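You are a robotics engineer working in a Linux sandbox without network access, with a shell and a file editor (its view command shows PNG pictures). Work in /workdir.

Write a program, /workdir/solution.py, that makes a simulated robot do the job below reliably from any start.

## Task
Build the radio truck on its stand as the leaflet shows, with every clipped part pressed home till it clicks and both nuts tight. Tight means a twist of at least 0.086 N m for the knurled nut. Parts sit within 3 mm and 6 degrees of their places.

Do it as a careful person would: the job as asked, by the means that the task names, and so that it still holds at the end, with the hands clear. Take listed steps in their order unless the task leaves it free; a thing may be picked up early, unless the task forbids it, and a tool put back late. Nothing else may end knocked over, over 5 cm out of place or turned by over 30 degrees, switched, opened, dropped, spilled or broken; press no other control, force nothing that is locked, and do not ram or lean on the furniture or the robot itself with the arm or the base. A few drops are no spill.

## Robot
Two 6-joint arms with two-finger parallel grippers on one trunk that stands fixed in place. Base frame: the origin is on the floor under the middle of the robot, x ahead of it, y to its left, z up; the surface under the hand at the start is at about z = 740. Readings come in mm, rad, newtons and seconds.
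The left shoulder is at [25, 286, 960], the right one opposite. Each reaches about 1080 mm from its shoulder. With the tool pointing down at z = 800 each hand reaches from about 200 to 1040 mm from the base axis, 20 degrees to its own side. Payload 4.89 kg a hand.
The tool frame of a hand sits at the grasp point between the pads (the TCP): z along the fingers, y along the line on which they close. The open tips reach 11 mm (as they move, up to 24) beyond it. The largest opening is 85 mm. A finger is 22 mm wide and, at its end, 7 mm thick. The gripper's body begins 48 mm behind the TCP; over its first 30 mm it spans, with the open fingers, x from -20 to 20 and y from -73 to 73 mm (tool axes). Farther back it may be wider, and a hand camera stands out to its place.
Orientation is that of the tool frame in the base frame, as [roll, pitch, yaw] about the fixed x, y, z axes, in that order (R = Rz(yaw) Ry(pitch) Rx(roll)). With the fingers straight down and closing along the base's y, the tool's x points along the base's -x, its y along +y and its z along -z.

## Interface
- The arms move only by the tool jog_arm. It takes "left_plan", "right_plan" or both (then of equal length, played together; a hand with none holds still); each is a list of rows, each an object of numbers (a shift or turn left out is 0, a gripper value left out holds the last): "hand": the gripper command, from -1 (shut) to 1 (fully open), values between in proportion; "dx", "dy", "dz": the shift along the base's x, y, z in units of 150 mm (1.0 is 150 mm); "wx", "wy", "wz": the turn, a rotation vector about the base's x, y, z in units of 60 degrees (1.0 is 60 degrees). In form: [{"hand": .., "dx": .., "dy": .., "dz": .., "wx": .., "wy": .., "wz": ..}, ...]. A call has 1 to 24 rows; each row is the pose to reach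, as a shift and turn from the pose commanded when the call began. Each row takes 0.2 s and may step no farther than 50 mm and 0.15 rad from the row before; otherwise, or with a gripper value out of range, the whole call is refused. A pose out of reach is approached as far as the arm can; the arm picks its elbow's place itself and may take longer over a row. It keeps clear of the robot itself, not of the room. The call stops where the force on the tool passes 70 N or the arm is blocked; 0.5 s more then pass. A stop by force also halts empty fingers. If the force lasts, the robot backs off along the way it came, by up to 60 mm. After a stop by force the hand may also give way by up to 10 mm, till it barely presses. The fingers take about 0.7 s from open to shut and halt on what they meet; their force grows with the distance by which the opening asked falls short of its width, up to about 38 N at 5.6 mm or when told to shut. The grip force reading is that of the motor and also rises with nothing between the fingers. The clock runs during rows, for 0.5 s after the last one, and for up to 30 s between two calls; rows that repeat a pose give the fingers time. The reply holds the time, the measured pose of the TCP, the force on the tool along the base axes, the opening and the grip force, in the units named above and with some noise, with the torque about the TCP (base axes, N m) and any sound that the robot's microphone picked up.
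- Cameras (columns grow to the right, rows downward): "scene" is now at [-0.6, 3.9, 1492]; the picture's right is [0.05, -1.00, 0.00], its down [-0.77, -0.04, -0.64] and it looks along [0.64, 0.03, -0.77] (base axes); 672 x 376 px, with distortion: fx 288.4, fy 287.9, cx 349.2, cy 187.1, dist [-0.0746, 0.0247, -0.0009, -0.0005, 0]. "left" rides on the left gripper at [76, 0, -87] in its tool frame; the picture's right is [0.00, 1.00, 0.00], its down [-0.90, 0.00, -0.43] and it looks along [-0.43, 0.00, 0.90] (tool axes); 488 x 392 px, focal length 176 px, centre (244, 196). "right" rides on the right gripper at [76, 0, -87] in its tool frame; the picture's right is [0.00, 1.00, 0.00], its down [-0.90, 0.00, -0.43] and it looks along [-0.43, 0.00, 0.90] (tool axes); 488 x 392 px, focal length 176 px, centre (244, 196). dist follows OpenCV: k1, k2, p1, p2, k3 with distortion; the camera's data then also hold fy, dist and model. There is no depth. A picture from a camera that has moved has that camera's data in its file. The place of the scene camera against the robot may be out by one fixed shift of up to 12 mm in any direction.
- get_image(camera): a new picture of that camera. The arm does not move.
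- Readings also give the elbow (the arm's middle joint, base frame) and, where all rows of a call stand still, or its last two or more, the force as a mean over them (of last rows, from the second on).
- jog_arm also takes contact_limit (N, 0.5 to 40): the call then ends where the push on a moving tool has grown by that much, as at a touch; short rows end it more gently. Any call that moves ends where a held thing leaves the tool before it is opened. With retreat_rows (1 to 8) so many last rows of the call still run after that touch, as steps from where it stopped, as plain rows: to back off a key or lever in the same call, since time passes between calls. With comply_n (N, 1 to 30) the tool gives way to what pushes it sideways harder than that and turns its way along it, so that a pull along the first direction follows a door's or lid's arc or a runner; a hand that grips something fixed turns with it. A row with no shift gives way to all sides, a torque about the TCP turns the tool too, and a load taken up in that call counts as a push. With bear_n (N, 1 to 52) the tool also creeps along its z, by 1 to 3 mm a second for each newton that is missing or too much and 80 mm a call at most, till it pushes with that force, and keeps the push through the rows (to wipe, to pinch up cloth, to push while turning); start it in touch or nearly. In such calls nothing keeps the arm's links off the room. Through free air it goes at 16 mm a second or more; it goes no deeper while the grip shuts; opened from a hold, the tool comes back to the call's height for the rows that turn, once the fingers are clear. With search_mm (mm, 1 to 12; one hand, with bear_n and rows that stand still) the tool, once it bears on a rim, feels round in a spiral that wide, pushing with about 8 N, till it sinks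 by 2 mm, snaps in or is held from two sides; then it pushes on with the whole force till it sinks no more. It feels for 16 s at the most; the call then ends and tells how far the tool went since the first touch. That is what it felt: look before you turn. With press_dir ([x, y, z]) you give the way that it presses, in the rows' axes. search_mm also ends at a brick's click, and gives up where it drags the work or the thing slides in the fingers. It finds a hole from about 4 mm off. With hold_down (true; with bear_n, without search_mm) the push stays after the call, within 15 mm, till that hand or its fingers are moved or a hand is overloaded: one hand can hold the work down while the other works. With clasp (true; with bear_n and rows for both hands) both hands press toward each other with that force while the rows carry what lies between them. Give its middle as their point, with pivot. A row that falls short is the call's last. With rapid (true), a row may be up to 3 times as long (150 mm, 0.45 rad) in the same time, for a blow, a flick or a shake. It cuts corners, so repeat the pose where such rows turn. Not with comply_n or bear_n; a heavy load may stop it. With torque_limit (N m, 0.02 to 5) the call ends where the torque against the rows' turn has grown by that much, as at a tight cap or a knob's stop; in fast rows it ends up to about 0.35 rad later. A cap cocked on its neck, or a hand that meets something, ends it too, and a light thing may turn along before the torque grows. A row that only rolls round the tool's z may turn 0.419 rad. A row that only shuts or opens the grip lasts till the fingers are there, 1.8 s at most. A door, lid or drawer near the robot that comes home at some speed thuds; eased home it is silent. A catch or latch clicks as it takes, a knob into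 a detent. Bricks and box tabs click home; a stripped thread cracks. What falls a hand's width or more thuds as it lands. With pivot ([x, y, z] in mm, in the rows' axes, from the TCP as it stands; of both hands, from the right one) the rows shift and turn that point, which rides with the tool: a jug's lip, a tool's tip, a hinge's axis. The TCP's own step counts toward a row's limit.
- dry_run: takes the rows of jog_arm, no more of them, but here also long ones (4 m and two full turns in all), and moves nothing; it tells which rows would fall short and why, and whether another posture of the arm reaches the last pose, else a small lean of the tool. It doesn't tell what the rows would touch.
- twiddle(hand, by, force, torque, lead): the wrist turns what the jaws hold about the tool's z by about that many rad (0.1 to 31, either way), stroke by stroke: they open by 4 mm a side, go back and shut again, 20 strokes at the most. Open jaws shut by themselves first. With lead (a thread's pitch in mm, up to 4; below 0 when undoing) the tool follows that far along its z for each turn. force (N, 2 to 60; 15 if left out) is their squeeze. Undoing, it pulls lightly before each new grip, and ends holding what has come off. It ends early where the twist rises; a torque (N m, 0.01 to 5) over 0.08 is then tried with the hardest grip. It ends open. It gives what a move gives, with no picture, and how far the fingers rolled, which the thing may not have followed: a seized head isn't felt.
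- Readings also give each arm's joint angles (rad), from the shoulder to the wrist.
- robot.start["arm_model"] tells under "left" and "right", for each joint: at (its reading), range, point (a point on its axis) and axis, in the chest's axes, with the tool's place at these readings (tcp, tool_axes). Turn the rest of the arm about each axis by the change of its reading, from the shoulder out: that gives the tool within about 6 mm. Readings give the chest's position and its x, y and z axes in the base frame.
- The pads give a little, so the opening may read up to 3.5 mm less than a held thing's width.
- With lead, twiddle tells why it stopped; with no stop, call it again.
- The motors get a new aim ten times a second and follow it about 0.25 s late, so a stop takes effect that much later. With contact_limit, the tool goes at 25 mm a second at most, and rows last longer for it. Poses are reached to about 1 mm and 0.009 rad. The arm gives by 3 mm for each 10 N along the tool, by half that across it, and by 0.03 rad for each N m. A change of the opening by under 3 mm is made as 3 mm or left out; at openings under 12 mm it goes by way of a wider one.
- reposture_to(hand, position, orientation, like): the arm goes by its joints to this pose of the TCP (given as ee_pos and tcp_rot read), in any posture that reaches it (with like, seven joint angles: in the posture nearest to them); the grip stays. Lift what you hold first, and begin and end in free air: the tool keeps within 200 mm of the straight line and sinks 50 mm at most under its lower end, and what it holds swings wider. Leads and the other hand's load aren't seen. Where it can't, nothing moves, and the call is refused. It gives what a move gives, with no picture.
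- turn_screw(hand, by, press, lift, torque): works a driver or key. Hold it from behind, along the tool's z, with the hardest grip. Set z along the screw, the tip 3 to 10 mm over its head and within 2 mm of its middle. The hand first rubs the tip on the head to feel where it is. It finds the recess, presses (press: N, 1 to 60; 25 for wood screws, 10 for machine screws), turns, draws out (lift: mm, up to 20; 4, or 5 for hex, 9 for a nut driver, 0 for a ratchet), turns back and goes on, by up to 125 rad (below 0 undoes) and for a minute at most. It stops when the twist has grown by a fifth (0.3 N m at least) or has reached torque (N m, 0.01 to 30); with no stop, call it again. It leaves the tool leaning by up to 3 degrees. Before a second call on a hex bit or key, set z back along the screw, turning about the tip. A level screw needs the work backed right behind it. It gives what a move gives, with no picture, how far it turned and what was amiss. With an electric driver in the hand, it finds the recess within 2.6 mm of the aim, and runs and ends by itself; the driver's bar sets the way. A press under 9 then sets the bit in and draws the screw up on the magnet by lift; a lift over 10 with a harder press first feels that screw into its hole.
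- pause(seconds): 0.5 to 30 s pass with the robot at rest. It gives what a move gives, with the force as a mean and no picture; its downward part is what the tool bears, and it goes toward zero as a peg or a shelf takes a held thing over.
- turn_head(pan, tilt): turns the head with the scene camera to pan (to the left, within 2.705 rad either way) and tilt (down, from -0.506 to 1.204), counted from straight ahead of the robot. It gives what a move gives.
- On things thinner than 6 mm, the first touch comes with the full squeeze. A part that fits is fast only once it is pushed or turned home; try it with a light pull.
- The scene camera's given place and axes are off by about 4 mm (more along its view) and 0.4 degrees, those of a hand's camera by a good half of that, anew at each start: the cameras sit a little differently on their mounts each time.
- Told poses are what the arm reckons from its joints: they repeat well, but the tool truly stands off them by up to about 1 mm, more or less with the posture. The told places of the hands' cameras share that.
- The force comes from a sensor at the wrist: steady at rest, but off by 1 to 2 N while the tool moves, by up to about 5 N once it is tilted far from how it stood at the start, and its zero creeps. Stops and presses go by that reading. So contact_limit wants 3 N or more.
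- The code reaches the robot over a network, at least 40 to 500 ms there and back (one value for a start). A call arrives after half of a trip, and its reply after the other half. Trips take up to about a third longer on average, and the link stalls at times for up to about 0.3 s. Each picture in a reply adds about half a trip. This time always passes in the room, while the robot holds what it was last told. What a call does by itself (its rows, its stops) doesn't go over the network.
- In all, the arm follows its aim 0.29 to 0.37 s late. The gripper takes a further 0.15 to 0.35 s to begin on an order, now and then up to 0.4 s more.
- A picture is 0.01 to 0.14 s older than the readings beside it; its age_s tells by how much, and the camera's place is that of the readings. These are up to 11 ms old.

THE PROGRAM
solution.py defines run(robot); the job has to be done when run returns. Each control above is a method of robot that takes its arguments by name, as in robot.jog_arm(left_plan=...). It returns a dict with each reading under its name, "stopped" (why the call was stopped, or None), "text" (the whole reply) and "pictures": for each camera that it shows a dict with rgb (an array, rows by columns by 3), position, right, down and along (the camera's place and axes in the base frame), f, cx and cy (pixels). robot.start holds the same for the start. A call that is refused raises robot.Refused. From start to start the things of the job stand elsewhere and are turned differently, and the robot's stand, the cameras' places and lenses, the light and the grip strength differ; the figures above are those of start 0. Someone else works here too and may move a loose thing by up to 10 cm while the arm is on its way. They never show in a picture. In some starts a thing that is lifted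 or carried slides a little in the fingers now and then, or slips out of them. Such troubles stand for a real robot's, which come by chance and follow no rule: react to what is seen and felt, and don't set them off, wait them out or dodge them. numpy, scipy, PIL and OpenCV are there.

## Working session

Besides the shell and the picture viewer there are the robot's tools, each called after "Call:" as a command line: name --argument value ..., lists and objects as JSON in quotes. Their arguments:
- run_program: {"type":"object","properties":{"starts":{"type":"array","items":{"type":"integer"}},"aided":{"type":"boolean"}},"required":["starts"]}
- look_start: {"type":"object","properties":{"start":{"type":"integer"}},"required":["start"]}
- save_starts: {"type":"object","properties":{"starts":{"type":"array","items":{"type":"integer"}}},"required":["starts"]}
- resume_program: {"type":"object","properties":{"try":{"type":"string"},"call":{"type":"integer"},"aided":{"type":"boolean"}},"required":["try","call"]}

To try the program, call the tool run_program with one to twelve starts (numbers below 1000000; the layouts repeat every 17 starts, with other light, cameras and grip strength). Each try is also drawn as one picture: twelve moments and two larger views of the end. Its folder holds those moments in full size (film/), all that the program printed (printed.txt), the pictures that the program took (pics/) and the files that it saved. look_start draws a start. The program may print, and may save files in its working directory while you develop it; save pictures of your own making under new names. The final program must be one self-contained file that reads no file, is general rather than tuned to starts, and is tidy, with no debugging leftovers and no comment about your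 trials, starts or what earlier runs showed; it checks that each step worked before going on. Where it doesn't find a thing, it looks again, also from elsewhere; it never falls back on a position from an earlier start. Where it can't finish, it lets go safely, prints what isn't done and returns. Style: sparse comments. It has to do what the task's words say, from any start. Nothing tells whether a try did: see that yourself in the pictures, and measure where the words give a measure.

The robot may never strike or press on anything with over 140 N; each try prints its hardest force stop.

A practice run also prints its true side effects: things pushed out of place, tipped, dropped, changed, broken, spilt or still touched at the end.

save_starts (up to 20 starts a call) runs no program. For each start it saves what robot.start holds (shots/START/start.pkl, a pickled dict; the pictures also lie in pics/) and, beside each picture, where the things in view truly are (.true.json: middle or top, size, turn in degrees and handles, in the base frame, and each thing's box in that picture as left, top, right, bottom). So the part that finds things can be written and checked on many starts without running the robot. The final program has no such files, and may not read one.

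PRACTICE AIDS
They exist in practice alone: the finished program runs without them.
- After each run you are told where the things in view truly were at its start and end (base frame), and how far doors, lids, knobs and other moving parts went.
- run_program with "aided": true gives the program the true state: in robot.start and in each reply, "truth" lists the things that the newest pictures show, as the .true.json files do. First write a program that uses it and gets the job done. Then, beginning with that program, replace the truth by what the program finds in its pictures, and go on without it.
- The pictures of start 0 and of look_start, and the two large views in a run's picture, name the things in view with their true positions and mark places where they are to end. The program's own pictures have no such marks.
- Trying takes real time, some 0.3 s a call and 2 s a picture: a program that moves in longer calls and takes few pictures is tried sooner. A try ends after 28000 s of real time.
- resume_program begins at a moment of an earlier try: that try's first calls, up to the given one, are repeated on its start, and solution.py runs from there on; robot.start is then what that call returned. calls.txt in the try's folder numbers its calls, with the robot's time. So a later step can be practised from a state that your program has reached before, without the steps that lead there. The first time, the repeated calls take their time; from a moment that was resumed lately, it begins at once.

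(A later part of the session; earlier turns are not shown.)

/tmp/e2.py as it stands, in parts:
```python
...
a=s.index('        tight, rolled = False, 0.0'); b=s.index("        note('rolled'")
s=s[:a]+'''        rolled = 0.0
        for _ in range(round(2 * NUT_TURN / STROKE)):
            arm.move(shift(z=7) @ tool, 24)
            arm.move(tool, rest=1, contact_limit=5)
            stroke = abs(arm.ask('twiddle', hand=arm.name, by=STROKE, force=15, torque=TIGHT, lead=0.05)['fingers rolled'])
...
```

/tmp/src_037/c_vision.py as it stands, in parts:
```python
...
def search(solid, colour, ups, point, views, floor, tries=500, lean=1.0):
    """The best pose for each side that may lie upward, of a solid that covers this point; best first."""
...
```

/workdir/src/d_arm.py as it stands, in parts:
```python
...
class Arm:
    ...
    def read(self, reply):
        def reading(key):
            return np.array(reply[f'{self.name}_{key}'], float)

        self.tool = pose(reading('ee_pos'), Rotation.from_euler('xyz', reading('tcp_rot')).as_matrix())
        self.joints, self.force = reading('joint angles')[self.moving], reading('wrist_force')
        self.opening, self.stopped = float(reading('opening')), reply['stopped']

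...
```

```bash
cd /workdir; cat src/b4_parts.py; cat /tmp/z.py; python - <<'E'
import re,glob,collections
D=collections.defaultdict(list)
for f in sorted(glob.glob('/workdir/runs/038_*/notes.txt')):
    L=open(f).read().split('\n'); kind=None
    for i,l in enumerate(L):
        m=re.search(r'-- mount (\D+?) (left|right)',l)
        if m: kind=m[1]
        m=re.search(r'\] touch \[(.*?)\] \[(.*?)\]',l)
        if m: D[kind].append((m[1].split()[2],m[2].split()[2],'S' if 'snap' in L[i-1] and 'contact' in L[i-1] else ''))
for k,v in D.items(): print(k,' '.join(f'{a}/{b}{c}' for a,b,c in v))
E
```

```text
# ---------------------------------------------------------------- how each kind of part may lie, and where it is taken

# A part looks the same after any of its turns; its ups are the directions in it that may point up at rest.
Kind = collections.namedtuple('Kind', 'colours turns ups pinches')
# The jaws close along the axis to the width; the fingertips go about so deep past the point. One with a cost is for moving only.
Pinch = collections.namedtuple('Pinch', 'axis width point depth cost', defaults=(0,))


def leaning(degrees):
    return np.cos(np.radians(degrees)) * EZ + np.sin(np.radians(degrees)) * EX


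def turns(x=1, y=1, z=1):
    return np.array([turn(EX, 360 * i / x) @ turn(EY, 360 * j / y) @ turn(EZ, 360 * k / z) for i, j, k in np.ndindex(x, y, z)])


KINDS = {
    'body': Kind([YELLOW], turns(), [EZ], [Pinch(EY, 56, (0, 0, 18), 12)]),
    'geared axle': Kind([BLACK], turns(y=24), [EZ], [Pinch(EY, 24.7, (0, 51.6 * side, 20), 4) for side in BOTH]),
    'plain axle': Kind([BLACK], turns(y=24, z=2), [EZ], [Pinch(EY, 18.7, (0, 48.6 * side, 20), 4) for side in BOTH]),
    'spoiler': Kind([RED], turns(), [EZ, leaning(45), leaning(-45), -EZ],
                    [Pinch(EX, 30, (0, 0, 24), 8)] + [Pinch(EY, 2, (0, 45 * side, 28), 2, 1) for side in BOTH]),
    'battery': Kind([BLUE], turns(z=2), [EZ, EY, -EZ], [Pinch(EY, 32, (0, 0, 3), 6), Pinch(EX, 62, (0, 0, 0), 3, 3)]),
    'keeper': Kind([BLUE], turns(z=2), [EZ, leaning(57), leaning(126), -EZ],
                   [Pinch(EY, 32, (0, 0, 7), 3), Pinch(EX, 10, (0, 0, 7), 3, 1), Pinch(EY, 69, (0, 0, -1), 4, 2)]),
    'bumper': Kind([ORANGE], turns(x=2, z=2), [EZ, EX], [Pinch(EY, 58, (0, 0, 2), 5), Pinch(EX, 17, (0, 0, 2), 5), Pinch(EZ, 16, (0, 0, 0), 3, 2)]),
    'servo': Kind([PURPLE], turns(), [EZ, EY, -EY, EX, -EX], [Pinch(EY, 12, (0, 0, -1), 7), Pinch(EX, 23, (0, 0, -3), 2, 1)]),
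    'receiver': Kind([GREEN], turns(z=2), [EZ, EY, EX, -EZ],
                     [Pinch(EY, 16, (0, 0, 2), 2.7), Pinch(EX, 26, (0, 0, 0), 1, 2), Pinch(EZ, 16, (0, 0, 0), 1, 2)]),
    'motor': Kind([METAL, YELLOW], turns(y=24), [EZ, EY, -EY], [Pinch(EY, 42, (0, 0, 0), 5), Pinch(EX, 24, (0, -3, 0), 6, 2)]),
    'strap': Kind([BLACK], turns(z=2), [EZ, EY, -EZ], [Pinch(EY, 7, (0, 0, 8), 3.5), Pinch(EX, 32, (0, 0, 8), 2, 3)]),
    'lamp bar': Kind([BLACK], turns(x=2), [EZ, EX, -EX],
                     [Pinch(EY, 50, (0, 0, 1), 4), Pinch(EX, 12, (0.5, 0, 1), 4, 3), Pinch(EZ, 12, (0, 0, 0), 3, 2)]),
    'nut': Kind([RED], turns(x=2, z=24), [EZ, EX], [Pinch(EY, 15.6, (0, 0, 2), 3)]),
    'stopper': Kind([BLACK], turns(z=24), [EZ, EX], [Pinch(EY, 14, (0, 0, 2), 5)]),
    'aerial': Kind([BLACK], turns(z=24), [EX], [Pinch(EY, 8.2, (0, 0, 23), 5)]),
}
AERIAL_HOLDER = shift(255.5, 17.3, -26)

# The leaflet's order: the part, its place on the chassis, how far it slides down into its seat, how far above the seat
# it may rest before it is pressed, and the force (N) with which a clipped part is pressed while it is still held.
@dataclasses.dataclass(eq=False)
class Step:
    kind: str
    seat: np.ndarray
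    entry: float
    catch: float
    force: int = 0


DECK = 44.0
STEPS = [
    Step('motor', shift(-68, 0.7, 13), 14, 2.5),
    Step('geared axle', shift(-87.7, 0, 13.5), 18, 4),
    Step('plain axle', shift(85.3, 0, 13.5), 18, 4),
    Step('keeper', shift(-88, 0, 27.7), 13, 3.5, 26),
    Step('keeper', shift(85, 0, 27.7), 13, 3.5, 26),
    Step('receiver', shift(55, 15, 8), 6, 2.2, 20),
    Step('servo', shift(55, -15.7, 15), 6, 3, 20),
    Step('battery', shift(-8, 0, 9), 8, 2),
    Step('strap', shift(-8, 0, 18), 16, 3),
    Step('nut', shift(-47, 0, 27.5), 9, 2.5),
    Step('nut', shift(31, 0, 27.5), 9, 2.5),
    Step('bumper', shift(-129, 0, 8), 10, 4, 20),
    Step('bumper', shift(129, 0, 8), 10, 4, 20),
    Step('body', shift(0, 0, DECK), 30, 3),
    Step('stopper', shift(-106, 0, DECK + 6.7), 10, 4.5, 11),
    Step('stopper', shift(104, 0, DECK + 6.7), 10, 4.5, 11),
    Step('aerial', shift(66, 27, DECK - 2), 12, 6, 20),
    Step('lamp bar', shift(4, 0, DECK + 35), 8, 4, 20),
    Step('spoiler', shift(-76, 0, DECK), 8, 4, 20),
]
import pickle,sys
for run in sys.argv[1:]:
    d=pickle.load(open(f'/workdir/runs/{run}/log.pkl','rb')); last=None
    print(run)
    for i,e in enumerate(d['log']):
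        ax={t['name']:t['centre'] for t in e['truth'] or [] if t['name'] in('plain axle','geared axle') and abs(t['centre'][2]-794)<6}
        for n,c in ax.items():
            if last is None: last={}
            if n not in last or max(abs(a-b) for a,b in zip(c,last[n]))>1.5 or abs(c[2]-last[n][2])>0.9: print('  view',i,'call',e['call'],n,c); last[n]=c
motor 1.3/0.8 0.6/0.2 1.6/1.9 7.8/-2.9S 0.5/0.8 2.7/1.6 1./0.6 1./1.6S 1.6/0.5 -0.8/1.5S 0.5/-0.2S 0.7/2.S
geared axle 0.6/1. 0.8/0.9 0.3/0.5 0.3/1.2 0.4/-0.6 0.3/1.5 -0./1.7 0.7/0.6 0.1/1.9 0.9/1.3 0.3/1.7
plain axle 0.1/0.9 0.9/1.2 -0./1.8 0.9/1.6 -0.3/1.3 0.1/1.4 0.2/0.9 0.1/1.1 0.1/2.5 0.9/1.6 -0.2/0.7
keeper 0.6/1.7 0./1.9 1./2.5 1.3/1.3 0.8/2.1 0.5/1.4 0.9/2.1 2.2/-0.4 0.5/1.5 1.6/2.4 0.7/1.5 8.6/-1.3 0.4/2.8 0.7/1.2 0.7/1.2 1./1.6 1./2.2 1.7/2.3 2.8/0.4 1.4/2.3 0.9/1.6 6.4/-0.3
receiver 2.8/0.9 2.7/-0.3 0.8/1.3 2./1. 0.8/2.1 0.1/1.5 2.8/1.9 0.5/1.2 0.4/1.8 2.8/1.1 1.1/2.
servo 1./1.4 0.2/2.9 1./2.2 3.8/1.3 2.9/-1.9S 0.8/1.6 3.7/1.1 0.5/2. 1.1/2.5 3./-0.3 0.6/2.
battery 0.5/1.7 0.6/0.3 -0.3/2.3 2./0.9 1.4/1.4 -1.1/1. -0.9/2.5 -0.6/1.3 -0.7/1.3 4.5/0.6 -0.7/0.5
strap 12.9/-0.4 -0.5/1.4 -0.4/0.9 0.2/0.7 0.8/1.1 1.1/1.8 12.5/0.6 -0.6/1. -0.8/0.2 0.1/2.1 -1.9/1.2
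nut -0.5/1.1 0./1.2 -0.7/1.3 -1./1.7 -0.2/-0.1 -0.9/0.7 5.5/0.2 -0.5/1.9 -0.4/1.2 -0.4/0.9 -0.6/2. -0.4/1.3 -0.9/0.3 -1./1.6 -0.3/0.4 4.9/-0.4 -0.7/0.9 -0.4/1.9 6.1/0.1 5.9/0.3 -0.7/0.4 -0.8/0.4
bumper 8.4/1.8 7.9/1.1 8.1/1.4 7.6/0.4 8.1/1.5 7.4/-2.1 8.9/1.5 7.7/-0.2 7.7/1.7 8.1/0.4 7./-1.4 7.6/-1.2 -0.1/0.2 7.5/2.1 -0.5/-0.4 10.4/-1. 8./0.5 0.7/0.8
body -0.9/0.7 -0.7/0.7 -0.1/-0.1 -0.3/1.3 20.2/-0.7 8.6/-0.1 0.3/0.7 -0.3/2.3 -0.1/-0.4 0.7/0.2
stopper 1.3/1. 1./1.6 1.6/1.2 8.6/-0.2 8./-0.9 7.9/1.7 1.5/1.6 1.5/2.9 1.2/1.2 8.5/-0.6 9.2/0.6 1.2/0.2 0.8/0. 9.3/-0.1 9.5/-0.5 9./-0.4
aerial 1.8/1.9 10.7/-1.1 10.3/-0.5 2.1/1.4 2.4/-0.5 10.7/1. 12.1/0.4 2.5/0.7
lamp bar 1.4/1.6 1.9/2.1 1.9/1.4 2.1/1.9 2.1/2.3 1.8/0.7 2.7/2. 1.9/0.7
spoiler 0.5/1.1 7.4/-0.6 0.6/2.7 0.9/2.1 0.2/2.5 0.1/0.7 4./-7.1S 0.4/1.2
```

```bash
cd /workdir; for r in 038_start119 038_start122 038_start126 038_start121 038_start124; do echo == $r; grep -v "> dry_run" runs/$r/notes.txt | grep -B2 -A6 -E "contact_limit.*snap" | cut -c1-200 | head -40; done; python /tmp/z.py 038_start121 038_start124 038_start126
```

```text
== 038_start119
[120] held 36 motor [-0.3 0.2 0.8 0.9 0. 0.2] s0.38 l97 [0.7 0.8] first 0.07
[120] truck [-0.2 -0.2 0.1 -0. -0. 0. ] s0.57 l530
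[122] > jog_arm {'contact_limit': 4}  | heard: snap
[122] touch [0.2 -0.2 7.8] [-0.5 -1.5 -2.9]
[123] borne [0.1 -0.3 5.4] [-4.6 -2.7 4.4]
[124] > jog_arm {'bear_n': 8, 'search_mm': 3} stopped in row 5 (left hand): it sank and bears again, or is held from two sides | the left tool went since the first touch: [-1.2, -1.3, -0.2]
[124] SEARCHED [-1.1 -1.5 5.4] [0.5 0.3 -0.2]
[128] seated motor 37 [-0.2 -0.4 0.2 -0.1 -0.3 0.4] s0.61 l88 {'snap'}
[128] ======== checkpoint 1 geared axle cpu 63
== 038_start122
== 038_start126
[147] truck [0.6 -0.7 0. -0. -0. 0.1] s0.49 l493
[149] settled [0.6 -0.2 -1.2 -0.1 -0.1 -0.2] [0.2 -0.2 -0.2 0.1 0.1 0.2]
[150] > jog_arm {'contact_limit': 4}  | heard: snap
[150] touch [0. -0.2 0.5] [-1.2 -0.6 -0.2]
[151] borne [0. -0.2 0.5] [-1.5 -1.1 5.9]
[155] seated motor 37 [-0.1 -0.2 0.2 0.1 -0.3 -0. ] s0.54 l103 {'snap'}
[155] ======== checkpoint 1 geared axle cpu 76
[166] examine strap [38, 39, 40] [-49.6 -84.2 -27. ] [-0. 0. -52.8] s0.74 m0.72 moved 1.7
[166] -- lay open strap left [0. 0. 29.] [180. 0. 180.] 7 1.5
--
[973] held 162 spoiler [-0.3 0. 0.8 -0.1 -0.4 0. ] s0.53 l182 [0.3 0. ] first 0.00
[973] truck [1.1 -0.5 -0.1 0. 0. 0. ] s0.48 l1045
[975] > jog_arm {'contact_limit': 4}  | heard: snap
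[975] touch [0.3 -0.2 4. ] [1.1 0.7 -7.1]
[976] borne [1. 0.6 1.2] [-1.5 -1.3 6. ]
[981] DONE [] cpu 200
== 038_start121
[624] held 137 servo [-0.6 0. -0.3 0. -1. -0.1] s0.56 l45 [-0.1 0. ] first 0.00
[624] truck [-0.1 -0.1 0.1 -0. -0. 0.1] s0.50 l692
[626] > jog_arm {'contact_limit': 4}  | heard: snap
[626] touch [-0.1 0.6 2.9] [-0.5 0.6 -1.9]
[627] borne [-0.2 0. 1.9] [-2.2 1.4 5.1]
[630] ======== checkpoint 7 battery cpu 145
[639] examine battery [138, 139, 140] [-393.8 -155.6 -23.8] [-10.4 -9.3 139.3] s0.52 m0.78 moved 1.7
[639] -- mount battery left [0. 0. 20.6] [180. 0. 180.] 32 1.8
[642] hover 141 [0.2 0.5 -0.1 -0.1 0.1 0.3] s0.75 l148 [0.8 0.1]
== 038_start124
038_start121
  view 48 call 192 geared axle [633.0, 78.0, 794.0]
  view 54 call 242 plain axle [634.0, -95.0, 794.0]
  view 138 call 633 plain axle [634.0, -97.0, 796.0]
  view 155 call 778 geared axle [633.0, 76.0, 794.0]
  view 170 call 926 geared axle [635.0, 77.0, 794.0]
  view 175 call 971 plain axle [633.0, -95.0, 796.0]
038_start124
  view 69 call 316 geared axle [734.0, 177.0, 794.0]
  view 80 call 369 plain axle [733.0, 5.0, 794.0]
  view 138 call 793 geared axle [732.0, 178.0, 794.0]
  view 138 call 793 plain axle [735.0, 5.0, 794.0]
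038_start126
  view 48 call 206 geared axle [584.0, 78.0, 794.0]
  view 59 call 259 plain axle [584.0, -95.0, 794.0]
  view 122 call 719 geared axle [582.0, 79.0, 794.0]
```

```bash
cd /workdir; for d in runs/03[0-8]_*; do [ -f $d/notes.txt ] && { s=$(awk '/======== checkpoint/{c=$4} c==0' $d/notes.txt | grep -E "heard|touch|borne|seated motor" | sed 's/^\[[0-9]*\] *//' | cut -c1-75 | tr '\n' '|' | cut -c1-330); [ -n "$s" ] && echo "${d##*/} $s"; }; done; ls v | head -100 | tr '\n' ' '
```

```text
030_start102 > jog_arm {'contact_limit': 4}  | heard: snap|touch [0.1 0.6 0.1] [-2. 1.4 2.9]|borne [0. 0.5 0.1] [-1.2 0.9 5.9]|
030_start103 touch [0.1 0.5 1.2] [0.2 0. 0.8]|borne [0.1 0.5 1.1] [-0.5 0.5 5.1]|
030_start104 touch [0.1 -0.5 1.4] [-0.3 0.8 0.8]|borne [0.2 -0.5 1.2] [-2.2 1.6 5.8]|
030_start106 > jog_arm {'contact_limit': 4}  | heard: snap|touch [-0.2 -0.8 1. ] [-1.5 -0.9 1.5]|borne [-0.2 -0.5 1. ] [-1.2 -3.1 4.2]|
030_start107 touch [-0.7 0.6 -0.3] [0.4 -0.5 -0.2]|borne [-0.6 0.5 -0.5] [-1.3 0.3 6. ]|
030_start108 > jog_arm {'contact_limit': 4}  | heard: snap|touch [-0.2 -0. -0. ] [-1.3 -1.5 1.5]|borne [-0.2 0.1 -0. ] [-1.8 -0.7 5. ]|
030_start109 touch [-0.3 0.3 0.2] [-0.3 -0.4 0.6]|borne [-0.4 0.2 0.2] [-0.6 -0.3 5.6]|
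030_start110 > jog_arm {'contact_limit': 4}  | heard: snap|touch [-0.4 -0.3 0.9] [0.4 0.3 0.7]|borne [-0.4 -0.3 0.9] [-0.6 0.6 5.1]|
030_start111 touch [0.5 0.4 0.9] [0.6 -0.3 1.2]|borne [-0.4 0.3 0.8] [-0.1 0.7 6.8]|
030_start112 touch [0.2 -0.1 0.9] [-0.1 -0.1 0.5]|borne [0.2 -0.1 0.8] [-0.7 0.2 5.3]|
035_start107 touch [-0.2 0.2 0.3] [0.4 -0.2 0.8]|borne [-0.2 0.1 0.1] [-1.2 0.2 6.3]|seated motor 33 [-0.2 1.4 0.1 -0.1 0.3 0.1] s0.62 l91 set()|
035_start110 > jog_arm {} stopped in row 5 (left hand): the held thing left the tool | h|> jog_arm {'contact_limit': 4}  | heard: snap|touch [-0.1 0.6 0.7] [-0.5 3. 1.1]|borne [-0.1 0.6 0.7] [-1.8 3.8 5.7]|seated motor 71 [0.3 -0.2 0.2 0. -1.1 -0.5] s0.46 l93 {'snap'}|
035_start112 touch [0.5 -0.5 1.2] [0.4 0.3 1.5]|borne [0.6 -0.5 1.1] [-0.3 0.8 4.1]|seated motor 79 [-0.3 0. -0.1 0. 1.4 0.3] s0.68 l83 set()|
035_start113 touch [-0.5 -0.5 2.2] [0.3 -0.1 0.6]|borne [-0.5 -0.5 2. ] [-0.4 0.5 5.1]|seated motor 42 [-0.4 -0.1 0.2 -0.1 1.8 0.4] s0.68 l89 set()|
035_start114 touch [0.2 -0.7 1.1] [-0.5 0.1 0.7]|borne [0.3 -0.7 1. ] [-1.6 -0.1 4.7]|seated motor 36 [0.4 -0.4 0. -0.1 0.9 -0.8] s0.70 l94 set()|
035_start115 touch [-0.4 0.7 0.5] [0. 0. 1.1]|borne [-0.4 0.7 0.4] [-0.8 0.4 4.7]|seated motor 65 [0.3 0.6 -0. -0.1 -0.4 0.4] s0.60 l90 set()|
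035_start116 touch [0.2 -0.1 1.9] [0.1 0.2 0.8]|borne [0.2 -0.2 1.8] [-0.7 0.4 5.2]|seated motor 37 [-1. -0.3 0.2 0.1 0.7 0.2] s0.59 l79 set()|
035_start117 touch [0.4 0.2 1.5] [0.9 -0.4 1.5]|borne [0.5 0.2 1.4] [-0.2 0.2 5.5]|seated motor 37 [-0.5 0.1 0.1 -0. 0.3 0.5] s0.65 l86 set()|
035_start118 touch [-0.1 -0.1 1. ] [-0.5 0.7 2.1]|borne [-0.1 -0.2 0.9] [-1.2 1.3 5.8]|seated motor 42 [0.3 -1.3 0.3 -0. -0. 0.4] s0.60 l90 set()|
035_start122 touch [0.3 0.3 0.8] [0. -0.2 0.5]|borne [0.3 0.2 0.7] [-0.7 0.4 4.6]|seated motor 35 [-0. 0.2 -0. -0.1 0.4 -0.3] s0.63 l94 set()|
038_start110 touch [0.1 -0.4 1.3] [0.3 0.1 0.8]|borne [0. -0.5 1.4] [-0.6 1.3 4.6]|seated motor 37 [-0.9 -0.6 0.1 -0. -1.1 0.3] s0.42 l91 set()|seated motor 38 [-1.2 -0.8 0.1 0.3 -0.5 -0.1] s0.52 l287 set()|
038_start114 touch [-0.4 -0.3 0.6] [0.1 -0.1 0.2]|borne [-0.3 -0.4 0.4] [-1. 0.4 6. ]|seated motor 36 [0. -0.1 0.1 0. 0.1 -0.9] s0.69 l95 set()|
038_start118 touch [-0.5 -0.5 1.6] [0.5 0.3 1.9]|borne [-0.5 -0.5 1.5] [-0.5 0.7 5.7]|seated motor 42 [-1.1 0.6 0.2 0. 2.1 1.3] s0.58 l83 set()|
038_start119 > jog_arm {'contact_limit': 4}  | heard: snap|touch [0.2 -0.2 7.8] [-0.5 -1.5 -2.9]|borne [0.1 -0.3 5.4] [-4.6 -2.7 4.4]|> jog_arm {'bear_n': 8, 'search_mm': 3} stopped in row 5 (left hand): it sa|seated motor 37 [-0.2 -0.4 0.2 -0.1 -0.3 0.4] s0.61 l88 {'snap'}|
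038_start120 touch [0.6 -0.5 0.5] [-0.1 -0.7 0.8]|borne [0.7 -0.5 0.5] [-0.7 -0.2 4.9]|seated motor 37 [0.2 0.4 0.3 -0.1 0.6 0.2] s0.67 l90 set()|
038_start121 touch [0. 0.3 2.7] [0.4 -0.3 1.6]|borne [0. 0.3 2.5] [-0.5 -0.1 5.1]|seated motor 37 [-0.9 1. 0.2 0. 0.5 -0.6] s0.62 l87 set()|
038_start122 touch [-0.5 -0. 1. ] [0.6 -1.2 0.6]|borne [-0.4 -0. 0.8] [-0.6 -0.3 4.9]|seated motor 35 [0. 0.6 0.1 -0. -0.2 -0.1] s0.60 l92 set()|
038_start123 > jog_arm {'contact_limit': 4}  | heard: snap|touch [0.1 -0.6 1. ] [-1.4 -0.2 1.6]|borne [0.1 -0.6 1. ] [-2.6 0.5 7.3]|seated motor 97 [-0.4 0. 0.2 0. 0.8 -1. ] s0.61 l84 {'snap'}|
038_start124 touch [0.4 0.7 1.6] [0.8 0.2 0.5]|borne [0.5 0.7 1.5] [-0.2 0.3 4.9]|seated motor 58 [-0.5 0.8 0.2 0.1 0.7 -0.2] s0.67 l86 set()|
038_start125 > jog_arm {'contact_limit': 4}  | heard: snap|touch [-0.2 -0.1 -0.8] [-1.4 -2.3 1.5]|borne [-0.2 -0.1 -0.8] [-1.7 -0.9 5.6]|seated motor 37 [0. 0.9 -0.1 -0.1 -0.8 1. ] s0.57 l90 {'snap'}|
038_start126 > jog_arm {'contact_limit': 4}  | heard: snap|touch [0. -0.2 0.5] [-1.2 -0.6 -0.2]|borne [0. -0.2 0.5] [-1.5 -1.1 5.9]|seated motor 37 [-0.1 -0.2 0.2 0.1 -0.3 -0. ] s0.54 l103 {'snap'}|
038_start128 > jog_arm {'contact_limit': 4}  | heard: snap|touch [-0. 0.3 0.7] [0. 0.7 2. ]|borne [-0. 0.3 0.7] [-0.7 1. 5.6]|seated motor 36 [0.1 -0.3 -0. 0. -0.6 0. ] s0.56 l91 {'snap'}|
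a.png a0.png a1.png ae.png b.png c.png det0.png det1.png det2.png det3.png det4.png det5.png det6.png det7.png t.png 
```

```bash
cd /workdir; python - <<'E'
import re,glob,collections
D=collections.defaultdict(collections.Counter); N=collections.Counter()
for f in sorted(glob.glob('/workdir/runs/03[0-8]_*/notes.txt')):
    L=open(f).read().split('\n'); kind=None
    for i,l in enumerate(L):
        m=re.search(r'checkpoint (\d+) (\D+?) cpu',l)
        if m: kind=m[1]+' '+m[2]; N[kind]+=1
        m=re.search(r'> (\w+) (\{.*?\}).*heard: (.*)',l)
        if m: D[kind][m[3]+' '+re.sub(r"[{}']|_limit|bear_n: ",'',m[2])]+=1
for k in N: print(k,N[k],dict(D[k]))
E
ls pics start0/pics; ls runs | head -40 | tr '\n' ' '; cat src/b3_bench.py | head -40; grep -n "'motor'" -A6 src/b1_models.py | head -30
```

```text
0 motor 32 {'snap contact: 4': 10, 'thud ': 1}
1 geared axle 32 {'thud ': 1}
2 plain axle 30 {'thud ': 1}
3 keeper 30 {'snap bear_n: 17': 25, 'snap bear_n: 20': 5}
4 keeper 30 {'snap bear_n: 17': 15, 'snap bear_n: 20': 7, 'snap bear_n: 14': 7}
5 receiver 29 {'snap bear_n: 17': 17, 'snap bear_n: 20': 12}
6 servo 29 {'snap bear_n: 20': 24, 'snap contact: 4': 2, 'snap bear_n: 17': 2}
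7 battery 28 {}
8 strap 28 {}
9 nut 27 {}
10 nut 27 {}
11 bumper 24 {'snap bear_n: 17': 15, 'snap bear_n: 11': 1, 'snap bear_n: 14': 3, 'snap bear_n: 20': 4}
12 bumper 23 {'snap bear_n: 17': 19, 'snap bear_n: 20': 3, 'snap bear_n: 14': 1}
13 body 23 {}
14 stopper 22 {'snap bear_n: 24': 21, 'snap bear_n: 20': 1}
15 stopper 22 {'snap bear_n: 24': 16, 'snap bear_n: 20': 3, 'snap bear_n: 28': 2}
16 aerial 22 {'snap bear_n: 17': 12, 'snap bear_n: 14': 9, 'thud ': 2}
17 lamp bar 23 {'snap bear_n: 14': 10, 'snap bear_n: 17': 12}
18 spoiler 23 {'snap bear_n: 17': 5, 'snap bear_n: 20': 15, 'snap bear_n: 14': 2, 'snap contact: 4': 1}
pics:

start0/pics:
000_left.json
000_left.png
000_right.json
000_right.png
000_scene.json
000_scene.png
002_start1 003_start0 004_start0 005_start0 007_start0 008_start0 008_start1 008_start2 008_start3 008_start4 008_start5 009_start0 009_start1 009_start2 009_start3 009_start4 009_start5 009_start6 009_start7 010_start0 010_start14 010_start5 010_start8 011_start14 012_start5 013_start0 014_start0 015_start0 016_start0 017_start0 018_start0 019_start0 020_start0 021_start0 022_start0 023_start0 024_start0 025_start1 025_start2 025_start3 

# ---------------------------------------------------------------- the workplace, seen from the chassis on its stand

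TABLE, BOARD_TOP = -41.0, -27.0
BOARD_SPAN = np.array([(-449, -128), (449, 172)])


def easel(x, foot):
    return hull([(end, y, z) for end in x for y, z in ((foot, TABLE), (foot + 156, 230), (foot + 220, TABLE))], WHITE)


def room_solid(leaflet_span, leaflet_foot):
    return Solid([box((-900, 1500), (-900, 900), (-80, TABLE), WOOD), box((-900, -610), (-900, 900), (TABLE, 1200), GREY),
                  box((-900, 1500), (375, 900), (TABLE, 1200), GREY), box((295, 1500), (265, 400), (185, 255), WHITE),
                  easel(leaflet_span, leaflet_foot), easel((590, 1060), 158)], 40)


def fixture_pieces():
    def block(x, y, height):
        return box(x, y, (BOARD_TOP, BOARD_TOP + height), WOOD)

    pieces = [box(*BOARD_SPAN.T, (TABLE, BOARD_TOP), WOOD), block((241, 270), (3, 31), 15)]
    pieces += [block((x - 3.5, x + 3.5), (32, 152), 3) for x in (-329, -290, -244, -205)]
    pieces += [block((-401, -366), (y - 3, y + 3), 12) for y in (25, 48)] + [block((x - 12, x + 12), (-68, -28), 10) for x in (-263, -205)]
    pieces += [block((383, 387), (y - 2, y + 2), 8) for y in (0, -36)]
    for side in BOTH:
        pieces += [block(sided((26, 50), side), 46, 23.6), block(sided((138.5, 150), side), 15, 31)]
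        pieces += [block(sided((26, 50), side), sided((34.5, 46), end), 31) for end in BOTH]
    return pieces


FIXTURES = Solid(fixture_pieces(), 4)
NEIGHBOURS = Solid([box((485, 610), (-135, -65), (TABLE, 0), GREEN), box((488, 592), (-22, 22), (TABLE, -3), WHITE),
                    box((492, 558), (68, 108), (TABLE, 18), YELLOW)], 4)
LEAFLET = Solid([hull([(x, y + back, z - 36) for x in (-210, 210) for y, z in ((0, 0), (125, 216.5)) for back in (0, 3)], WHITE)], 8)
135:    'motor': Solid(motor_pieces()), 'keeper': Solid(keeper_pieces()), 'servo': Solid(servo_pieces()), 'receiver': Solid(receiver_pieces()),
136-    'battery': Solid(battery_pieces()), 'strap': Solid(strap_pieces()), 'nut': Solid(nut_pieces()), 'bumper': Solid(bumper_pieces()),
137-    'body': Solid(body_pieces(), 3), 'spoiler': Solid(spoiler_pieces()), 'lamp bar': Solid(lamp_bar_pieces()), 'stopper': Solid(stopper_pieces()), 'aerial': Solid(aerial_pieces()),
138-}
```

```bash
cd /workdir; cat dev/e1.py | head -40; ls runs/003_start0/pics runs/004_start0/pics runs/005_start0/pics | head -80 | tr '\n' ' '; ls runs/003_start0 runs/004_start0 runs/005_start0; sed -n 1,60p src/b1_models.py
```

```text
def run(robot):
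    robot=Proxy(robot); k=Looker(robot)
    try:
        k.scene=Scene(k.find_truck())
        k.scene.loose.append(Thing('aerial',k.scene.truck@AERIAL_HOLDER))
        views=[]
        for a in k.arms[::-1]:
            views+=k.calibrate(a)+k.survey(a)
        take_stock(k.scene,views,{n:kind.count for n,kind in KINDS.items()})
        checkpoint(k,'stock')
        close=[]
        for t in sorted(k.scene.loose,key=lambda t:-t.middle[1]):
            arm=k.arms[0 if t.middle[1]>k.scene.truck[1,3] else 1]
            vs=k.close_views(arm,t); close.append((t.kind,t.place,[v.index for v in vs]))
            fits=identify(t,k.scene,vs)
            note(t.kind,len(vs),fmt(t.place),*[f'\n      {fmt(f[0])} {f[1]:.2f} {f[2]:.2f}' for f in fits[:3]])
            t.place=fits[0][0]
        checkpoint(k,'close',close=close)
    finally:
        dump(k); print(len(LOG),time.process_time())
runs/003_start0/pics: 000_left.json 000_left.png 000_right.json 000_right.png 000_scene.json 000_scene.png 002_scene.json 002_scene.png 005_left.json 005_left.png 008_left.json 008_left.png 010_left.json 010_left.png 012_left.json 012_left.png 015_left.json 015_left.png 017_left.json 017_left.png 020_left.json 020_left.png 022_left.json 022_left.png 024_left.json 024_left.png 027_left.json 027_left.png 029_left.json 029_left.png 031_left.json 031_left.png 035_left.json 035_left.png 038_left.json 038_left.png 040_left.json 040_left.png 042_left.json 042_left.png 045_left.json 045_left.png  runs/004_start0/pics: 000_left.json 000_left.png 000_right.json 000_right.png 000_scene.json 000_scene.png 007_left.json 007_left.png 009_left.json 009_left.png 011_left.json 011_left.png 014_left.json 014_left.png 016_left.json 016_left.png 019_left.json 019_left.png 021_left.json 021_left.png 023_left.json 023_left.png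 026_left.json 026_left.png 028_left.json 028_left.png 030_left.json 030_left.png 033_left.json 033_left.png 035_left.json 035_left.png 038_left.json 038_left.png 040_left.json runs/003_start0:
calls.txt
film
film.png
log.pkl
pics
printed.txt
solution.py

runs/004_start0:
calls.txt
film
film.png
log.pkl
pics
printed.txt
solution.py

runs/005_start0:
calls.txt
film
film.png
log.pkl
pics
printed.txt
solution.py


# ---------------------------------------------------------------- the kit; x to the truck's front, y to its left

BOTH = (-1, 1)
THIN = 0.15


def sided(span, side):
    return side * span[0], side * span[1]


def post(x, y, profile, colour=GREY):
    return rod('z', (x, y), profile, colour, 12)


def spot(x, y, z, radius, colour):
    return tube('z', (x, y), (z - THIN, z + THIN), radius, colour, 12)


def brackets(x, y, half_x, half_y, arm, height):
    pieces = []
    for end in BOTH:
        pieces.append(box(np.add(x, sided((half_x, half_x + 2), end)), (y - half_y - 2, y + half_y + 2), (0, height), GREY))
        pieces += [box(np.add(x, sided((half_x - arm, half_x), end)), np.add(y, sided((half_y, half_y + 2), side)), (0, height), GREY) for side in BOTH]
    return pieces


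def chassis_pieces():
    pieces = [slab(138, 34, 10, (-2.6, 0), GREY), hull([(x, y, z) for x, y in ((110, -7), (110, 7), (118.5, 0)) for z in (0, THIN)], WHITE)]
    for side in BOTH:
        pieces.append(box((-76, 73), sided((31.4, 34), side), (0, 10.6), GREY))
        for x in (-88, 85):
            pieces.append(box((x - 3.3, x + 3.3), sided((24, 34), side), (0, 11.4), GREY))
            pieces += [hull([(x + end * (7.65 + a * (4.35 - cut)), side * (29 + b * (5 - cut)), z)
                             for a in BOTH for b in BOTH for z, cut in ((0, 0), (25.5, 0), (27.5, 1.1))], GREY) for end in BOTH]
        pieces += [post(129 * end, 15 * side, [(0, 2.3), (9, 2.3)]) for end in BOTH]
    pieces += brackets(-8, 0, 31.6, 16.6, 14, 5) + brackets(55, 15, 13.6, 8.7, 6, 3) + brackets(55, -15.7, 12.1, 6.6, 5, 4)
    for x in (-106, 104):
        pieces += [post(x, 0, [(0, 4), (42, 4)]), post(x, 0, [(42, 2.5), (53, 2.5)])]
    for x in (-47, 31):
        pieces += [post(x, 0, [(0, 4), (18, 4)]), post(x, 0, [(18, 1.8), (33, 1.8)], ANY)]
    return pieces


def axle_pieces(outer, geared):
    pieces = [tube('y', (0, 0), (-35, 35), 2.8, ANY, 12), tube('y', (0, 0), (-12, 12), 4.8, BLACK, 12)]
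    for side in BOTH:
        pieces += [rod('y', (0, 0), [(side * 39.3, 27), (side * 42, 29.6), (side * (outer - 3), 29.6), (side * outer, 27)], BLACK, 24),
                   tube('y', (0, 0), sided((39.1, outer + THIN), side), 18, ANY),
                   tube('y', (0, 0), sided((34.4, 39), side), 4.3, BLACK, 12)]
    if geared:
        pieces.append(tube('y', (0, 0), (15, 21), 13, WHITE))
    return pieces


def motor_pieces():
    return [rod('y', (0, 0), [(-15.5, 12), (9.5, 12), (11, 10.5)], METAL), tube('y', (0, 0), (-20.5, -15.5), 12, RED),
            tube('y', (0, 0), (-21, -20.5), 11.5, ANY), tube('y', (0, 0), (11, 15), 1.2, ANY, 8), tube('y', (0, 0), (15, 21), 8.5, YELLOW)]
```

```bash
cd /workdir; python - <<'E'
import cv2,glob,numpy as np
fs=sorted(glob.glob('runs/003_start0/pics/0*_left.png'))[1:]
ims=[cv2.resize(cv2.imread(f),None,fx=.6,fy=.6) for f in fs]
while len(ims)%6: ims.append(ims[0]*0)
for im,f in zip(ims,fs): cv2.putText(im,f[-12:-9],(5,20),0,.7,(0,0,255),2)
cv2.imwrite('v/a.png',np.vstack([np.hstack(ims[i:i+6]) for i in range(0,len(ims),6)]))
E
```

```text
(no output)
```

View /workdir/v/a.png

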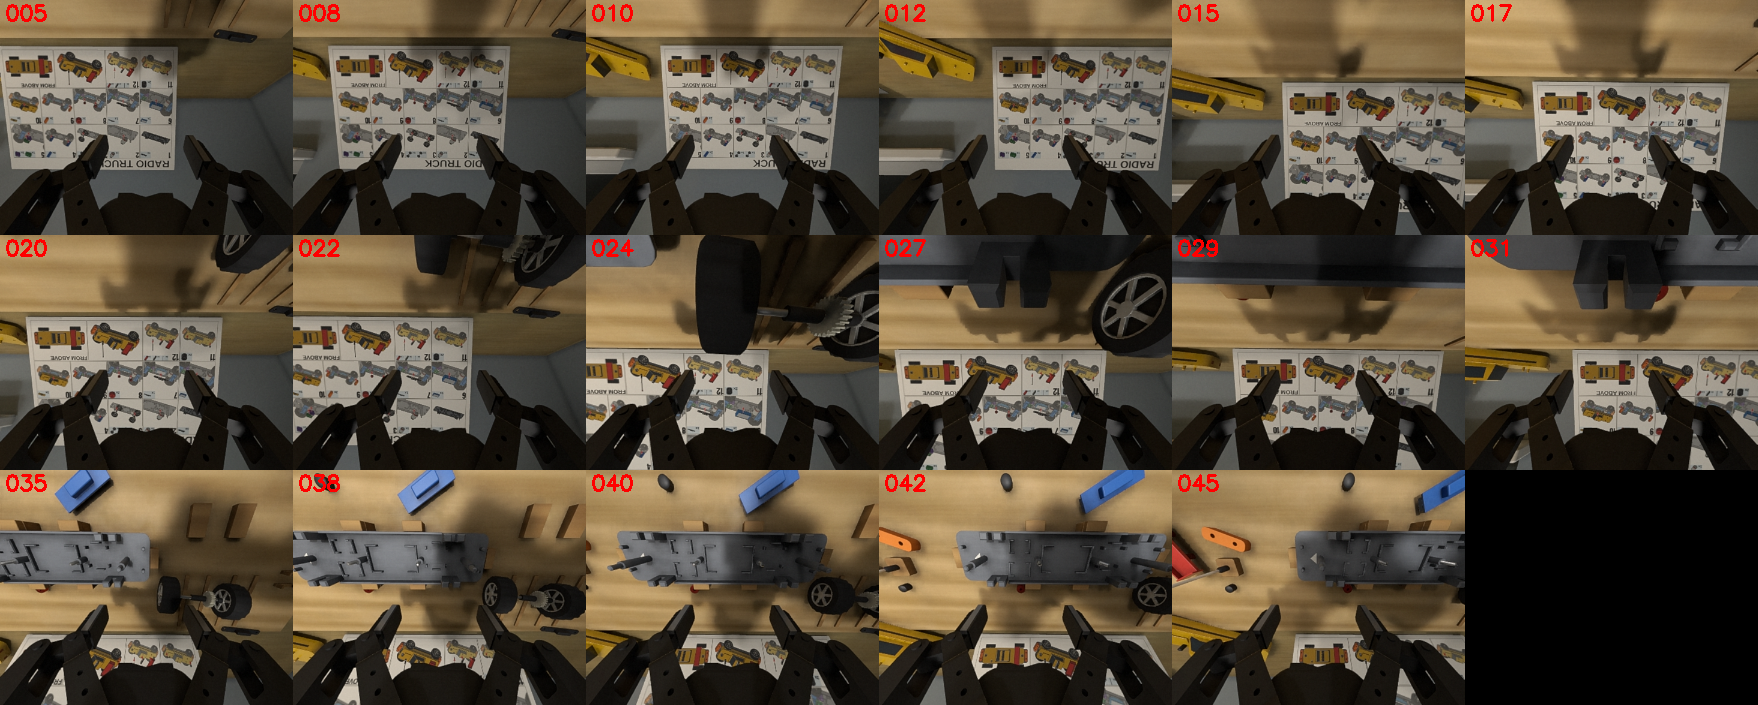

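```bash
cd /workdir; python - <<'E'
import cv2,glob,numpy as np
out=[]
for n,(x0,x1,y0,y1) in (('008',(40,370,70,290)),('010',(110,440,70,290))):
    im=cv2.imread(f'runs/003_start0/pics/{n}_left.png')[y0:y1,x0:x1][::-1,::-1]
    out.append(cv2.resize(cv2.convertScaleAbs(im,alpha=1.5),None,fx=4.5,fy=4.5,interpolation=cv2.INTER_CUBIC)[:700])
cv2.imwrite('v/a.png',np.vstack(out))
E
```

```text
(no output)
```

View /workdir/v/a.png

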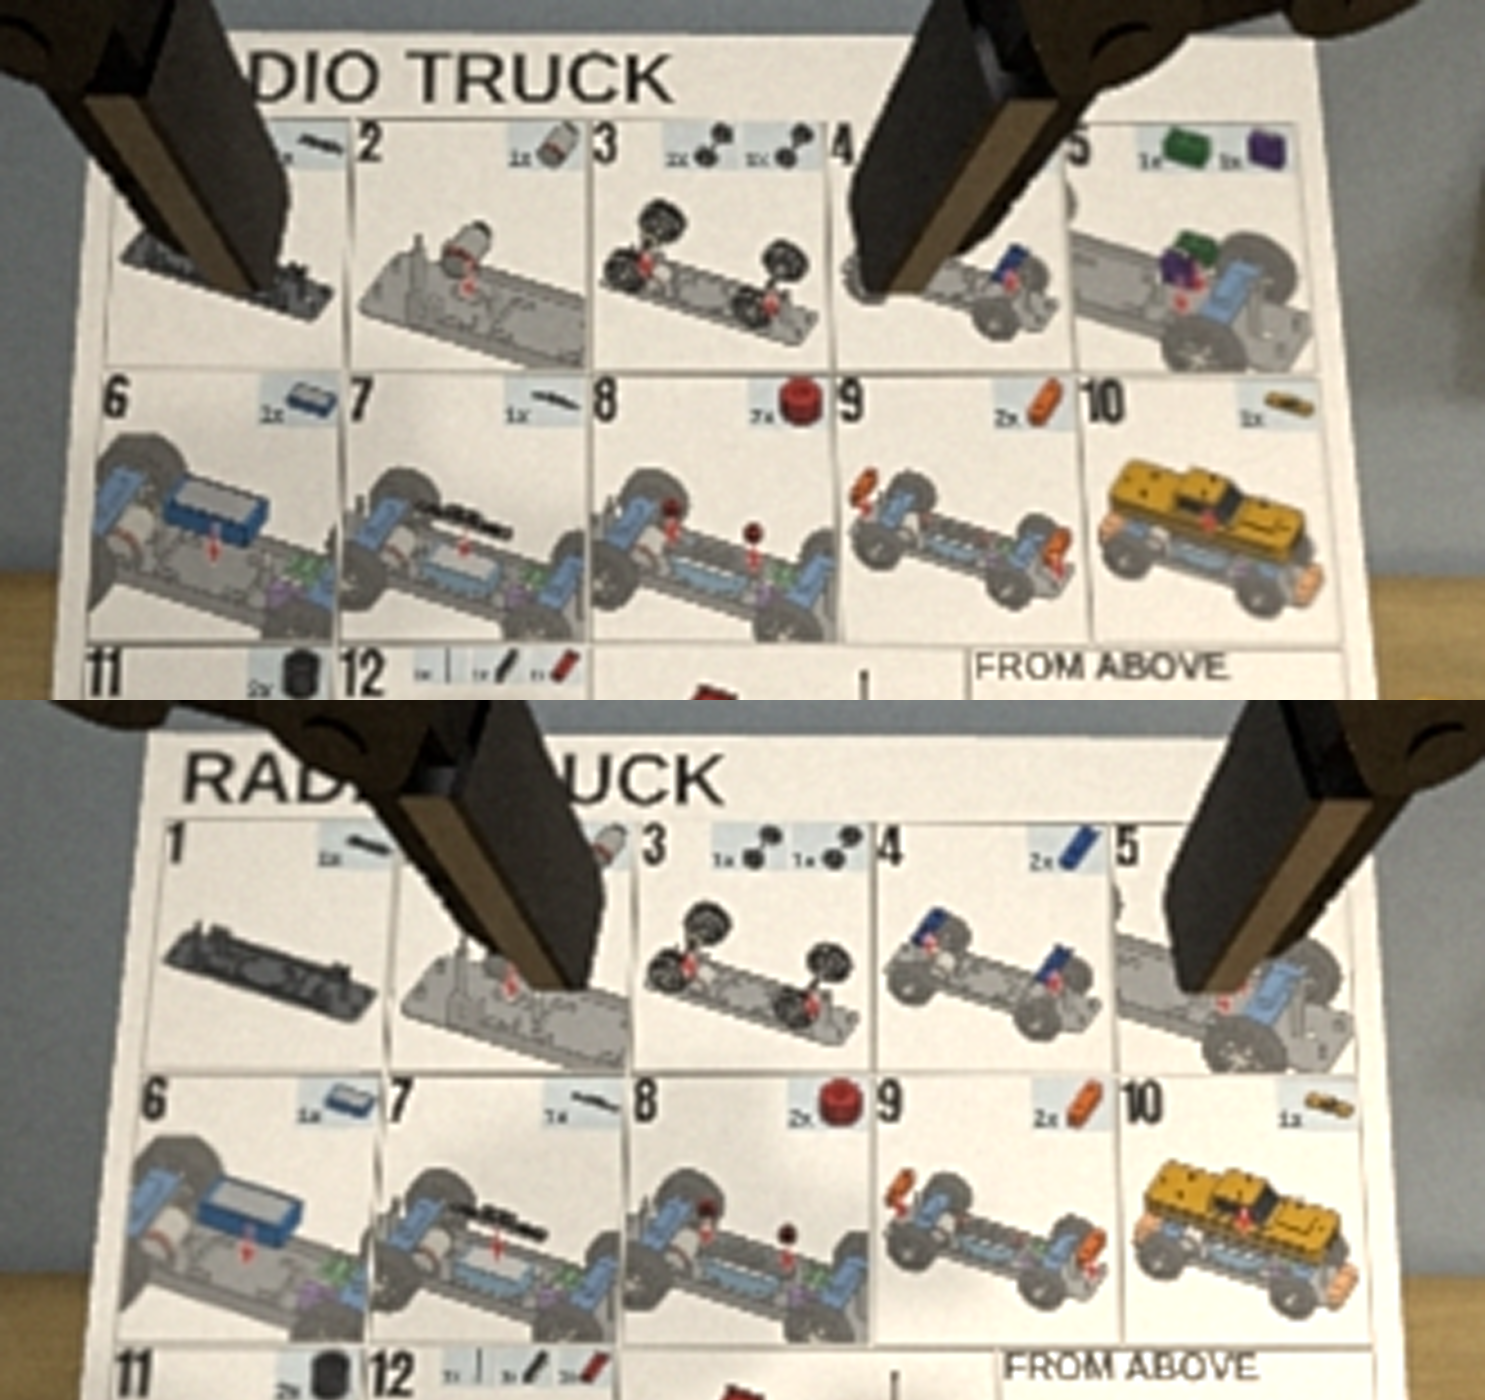

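```bash
cd /workdir; for d in runs/01[3-9]_* runs/02[0-9]_*; do f=$d/notes.txt; [ -f $f ] || f=$d/printed.txt; echo "== $d $(wc -l < $f)"; grep -n -i -A14 "mount motor\|fit motor\|-- motor" $f | grep -E "borne|heard|touch" | cut -c1-110 | head -8; done | head -90
```

```text
== runs/013_start0 42
== runs/014_start0 102
== runs/015_start0 23
== runs/016_start0 7
== runs/017_start0 40
== runs/018_start0 17
== runs/019_start0 69
== runs/020_start0 8
== runs/021_start0 12
== runs/022_start0 66
== runs/023_start0 38
== runs/024_start0 14
== runs/025_start1 26
== runs/025_start2 26
== runs/025_start3 27
== runs/025_start4 26
== runs/025_start5 26
== runs/025_start6 25
== runs/025_start7 26
== runs/025_start9 26
== runs/026_start0 26
== runs/026_start10 26
== runs/026_start11 26
== runs/026_start12 28
== runs/026_start13 26
== runs/026_start14 26
== runs/026_start15 27
== runs/026_start16 27
== runs/026_start8 28
== runs/027_start0 1
== runs/027_start3 1
== runs/028_start0 269
13-[85] touch [0.2 0.3 0.9] [-0.1 -0.5 1.4]
14-[86] borne [0.3 0.3 0.8] [-0.5 -0.1 5.1]
== runs/028_start3 325
13-[81] touch [0.4 -0.6 0.9] [-0.4 -0.7 1.7]
14-[82] borne [0.4 -0.6 0.9] [-1.3 -0.4 5.4]
== runs/029_start5 4
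```

```bash
cd /workdir; cat runs/013_start0/printed.txt runs/014_start0/printed.txt runs/015_start0/printed.txt 2>/dev/null | cut -c1-170 | head -130; ls runs/013_start0
```

```text
time: 1086.4
left_ee_pos: [320.2, 349.2, 1100.1]
left_tcp_rot: [3.138, 0.002, 3.141]
left_wrist_force: [-0.6, -0.8, 0.5]
left_mean force: [-0.72, -0.81, 0.51]
left_torque: [0.11, -0.08, 0.01]
left_opening: 85.3
left_gripper_force: 0.0
left_joint angles: [-0.251, -0.646, 0.0, 2.108, 1.464, 1.574, -0.251]
left_elbow: [-186.1, 350.1, 1299.9]
right_ee_pos: [583.0, 87.1, 831.5]
right_tcp_rot: [-3.129, 0.01, 1.604]
right_wrist_force: [0.3, 0.4, 0.2]
right_mean force: [0.35, 0.57, 0.33]
right_torque: [-0.04, 0.02, 0.0]
right_opening: 24.5
right_gripper_force: 0.0
right_joint angles: [0.586, 0.731, 0.0, 1.379, 2.093, 1.573, 2.124]
right_elbow: [293.0, -257.2, 1276.0]
chest position: [-0.0, 0.1, 960.1]
chest axes: [[1.0, 0.0, 0.0], [0.0, 1.0, 0.0], [0.0, 0.0, 1.0]]
head pan, tilt: [0.045, 0.873]
fingers rolled: 6.283
strokes: 3
calls.txt
cp_1.pkl
cp_2.pkl
cp_3.pkl
film
film.png
log.pkl
notes.txt
pics
printed.txt
solution.py
```

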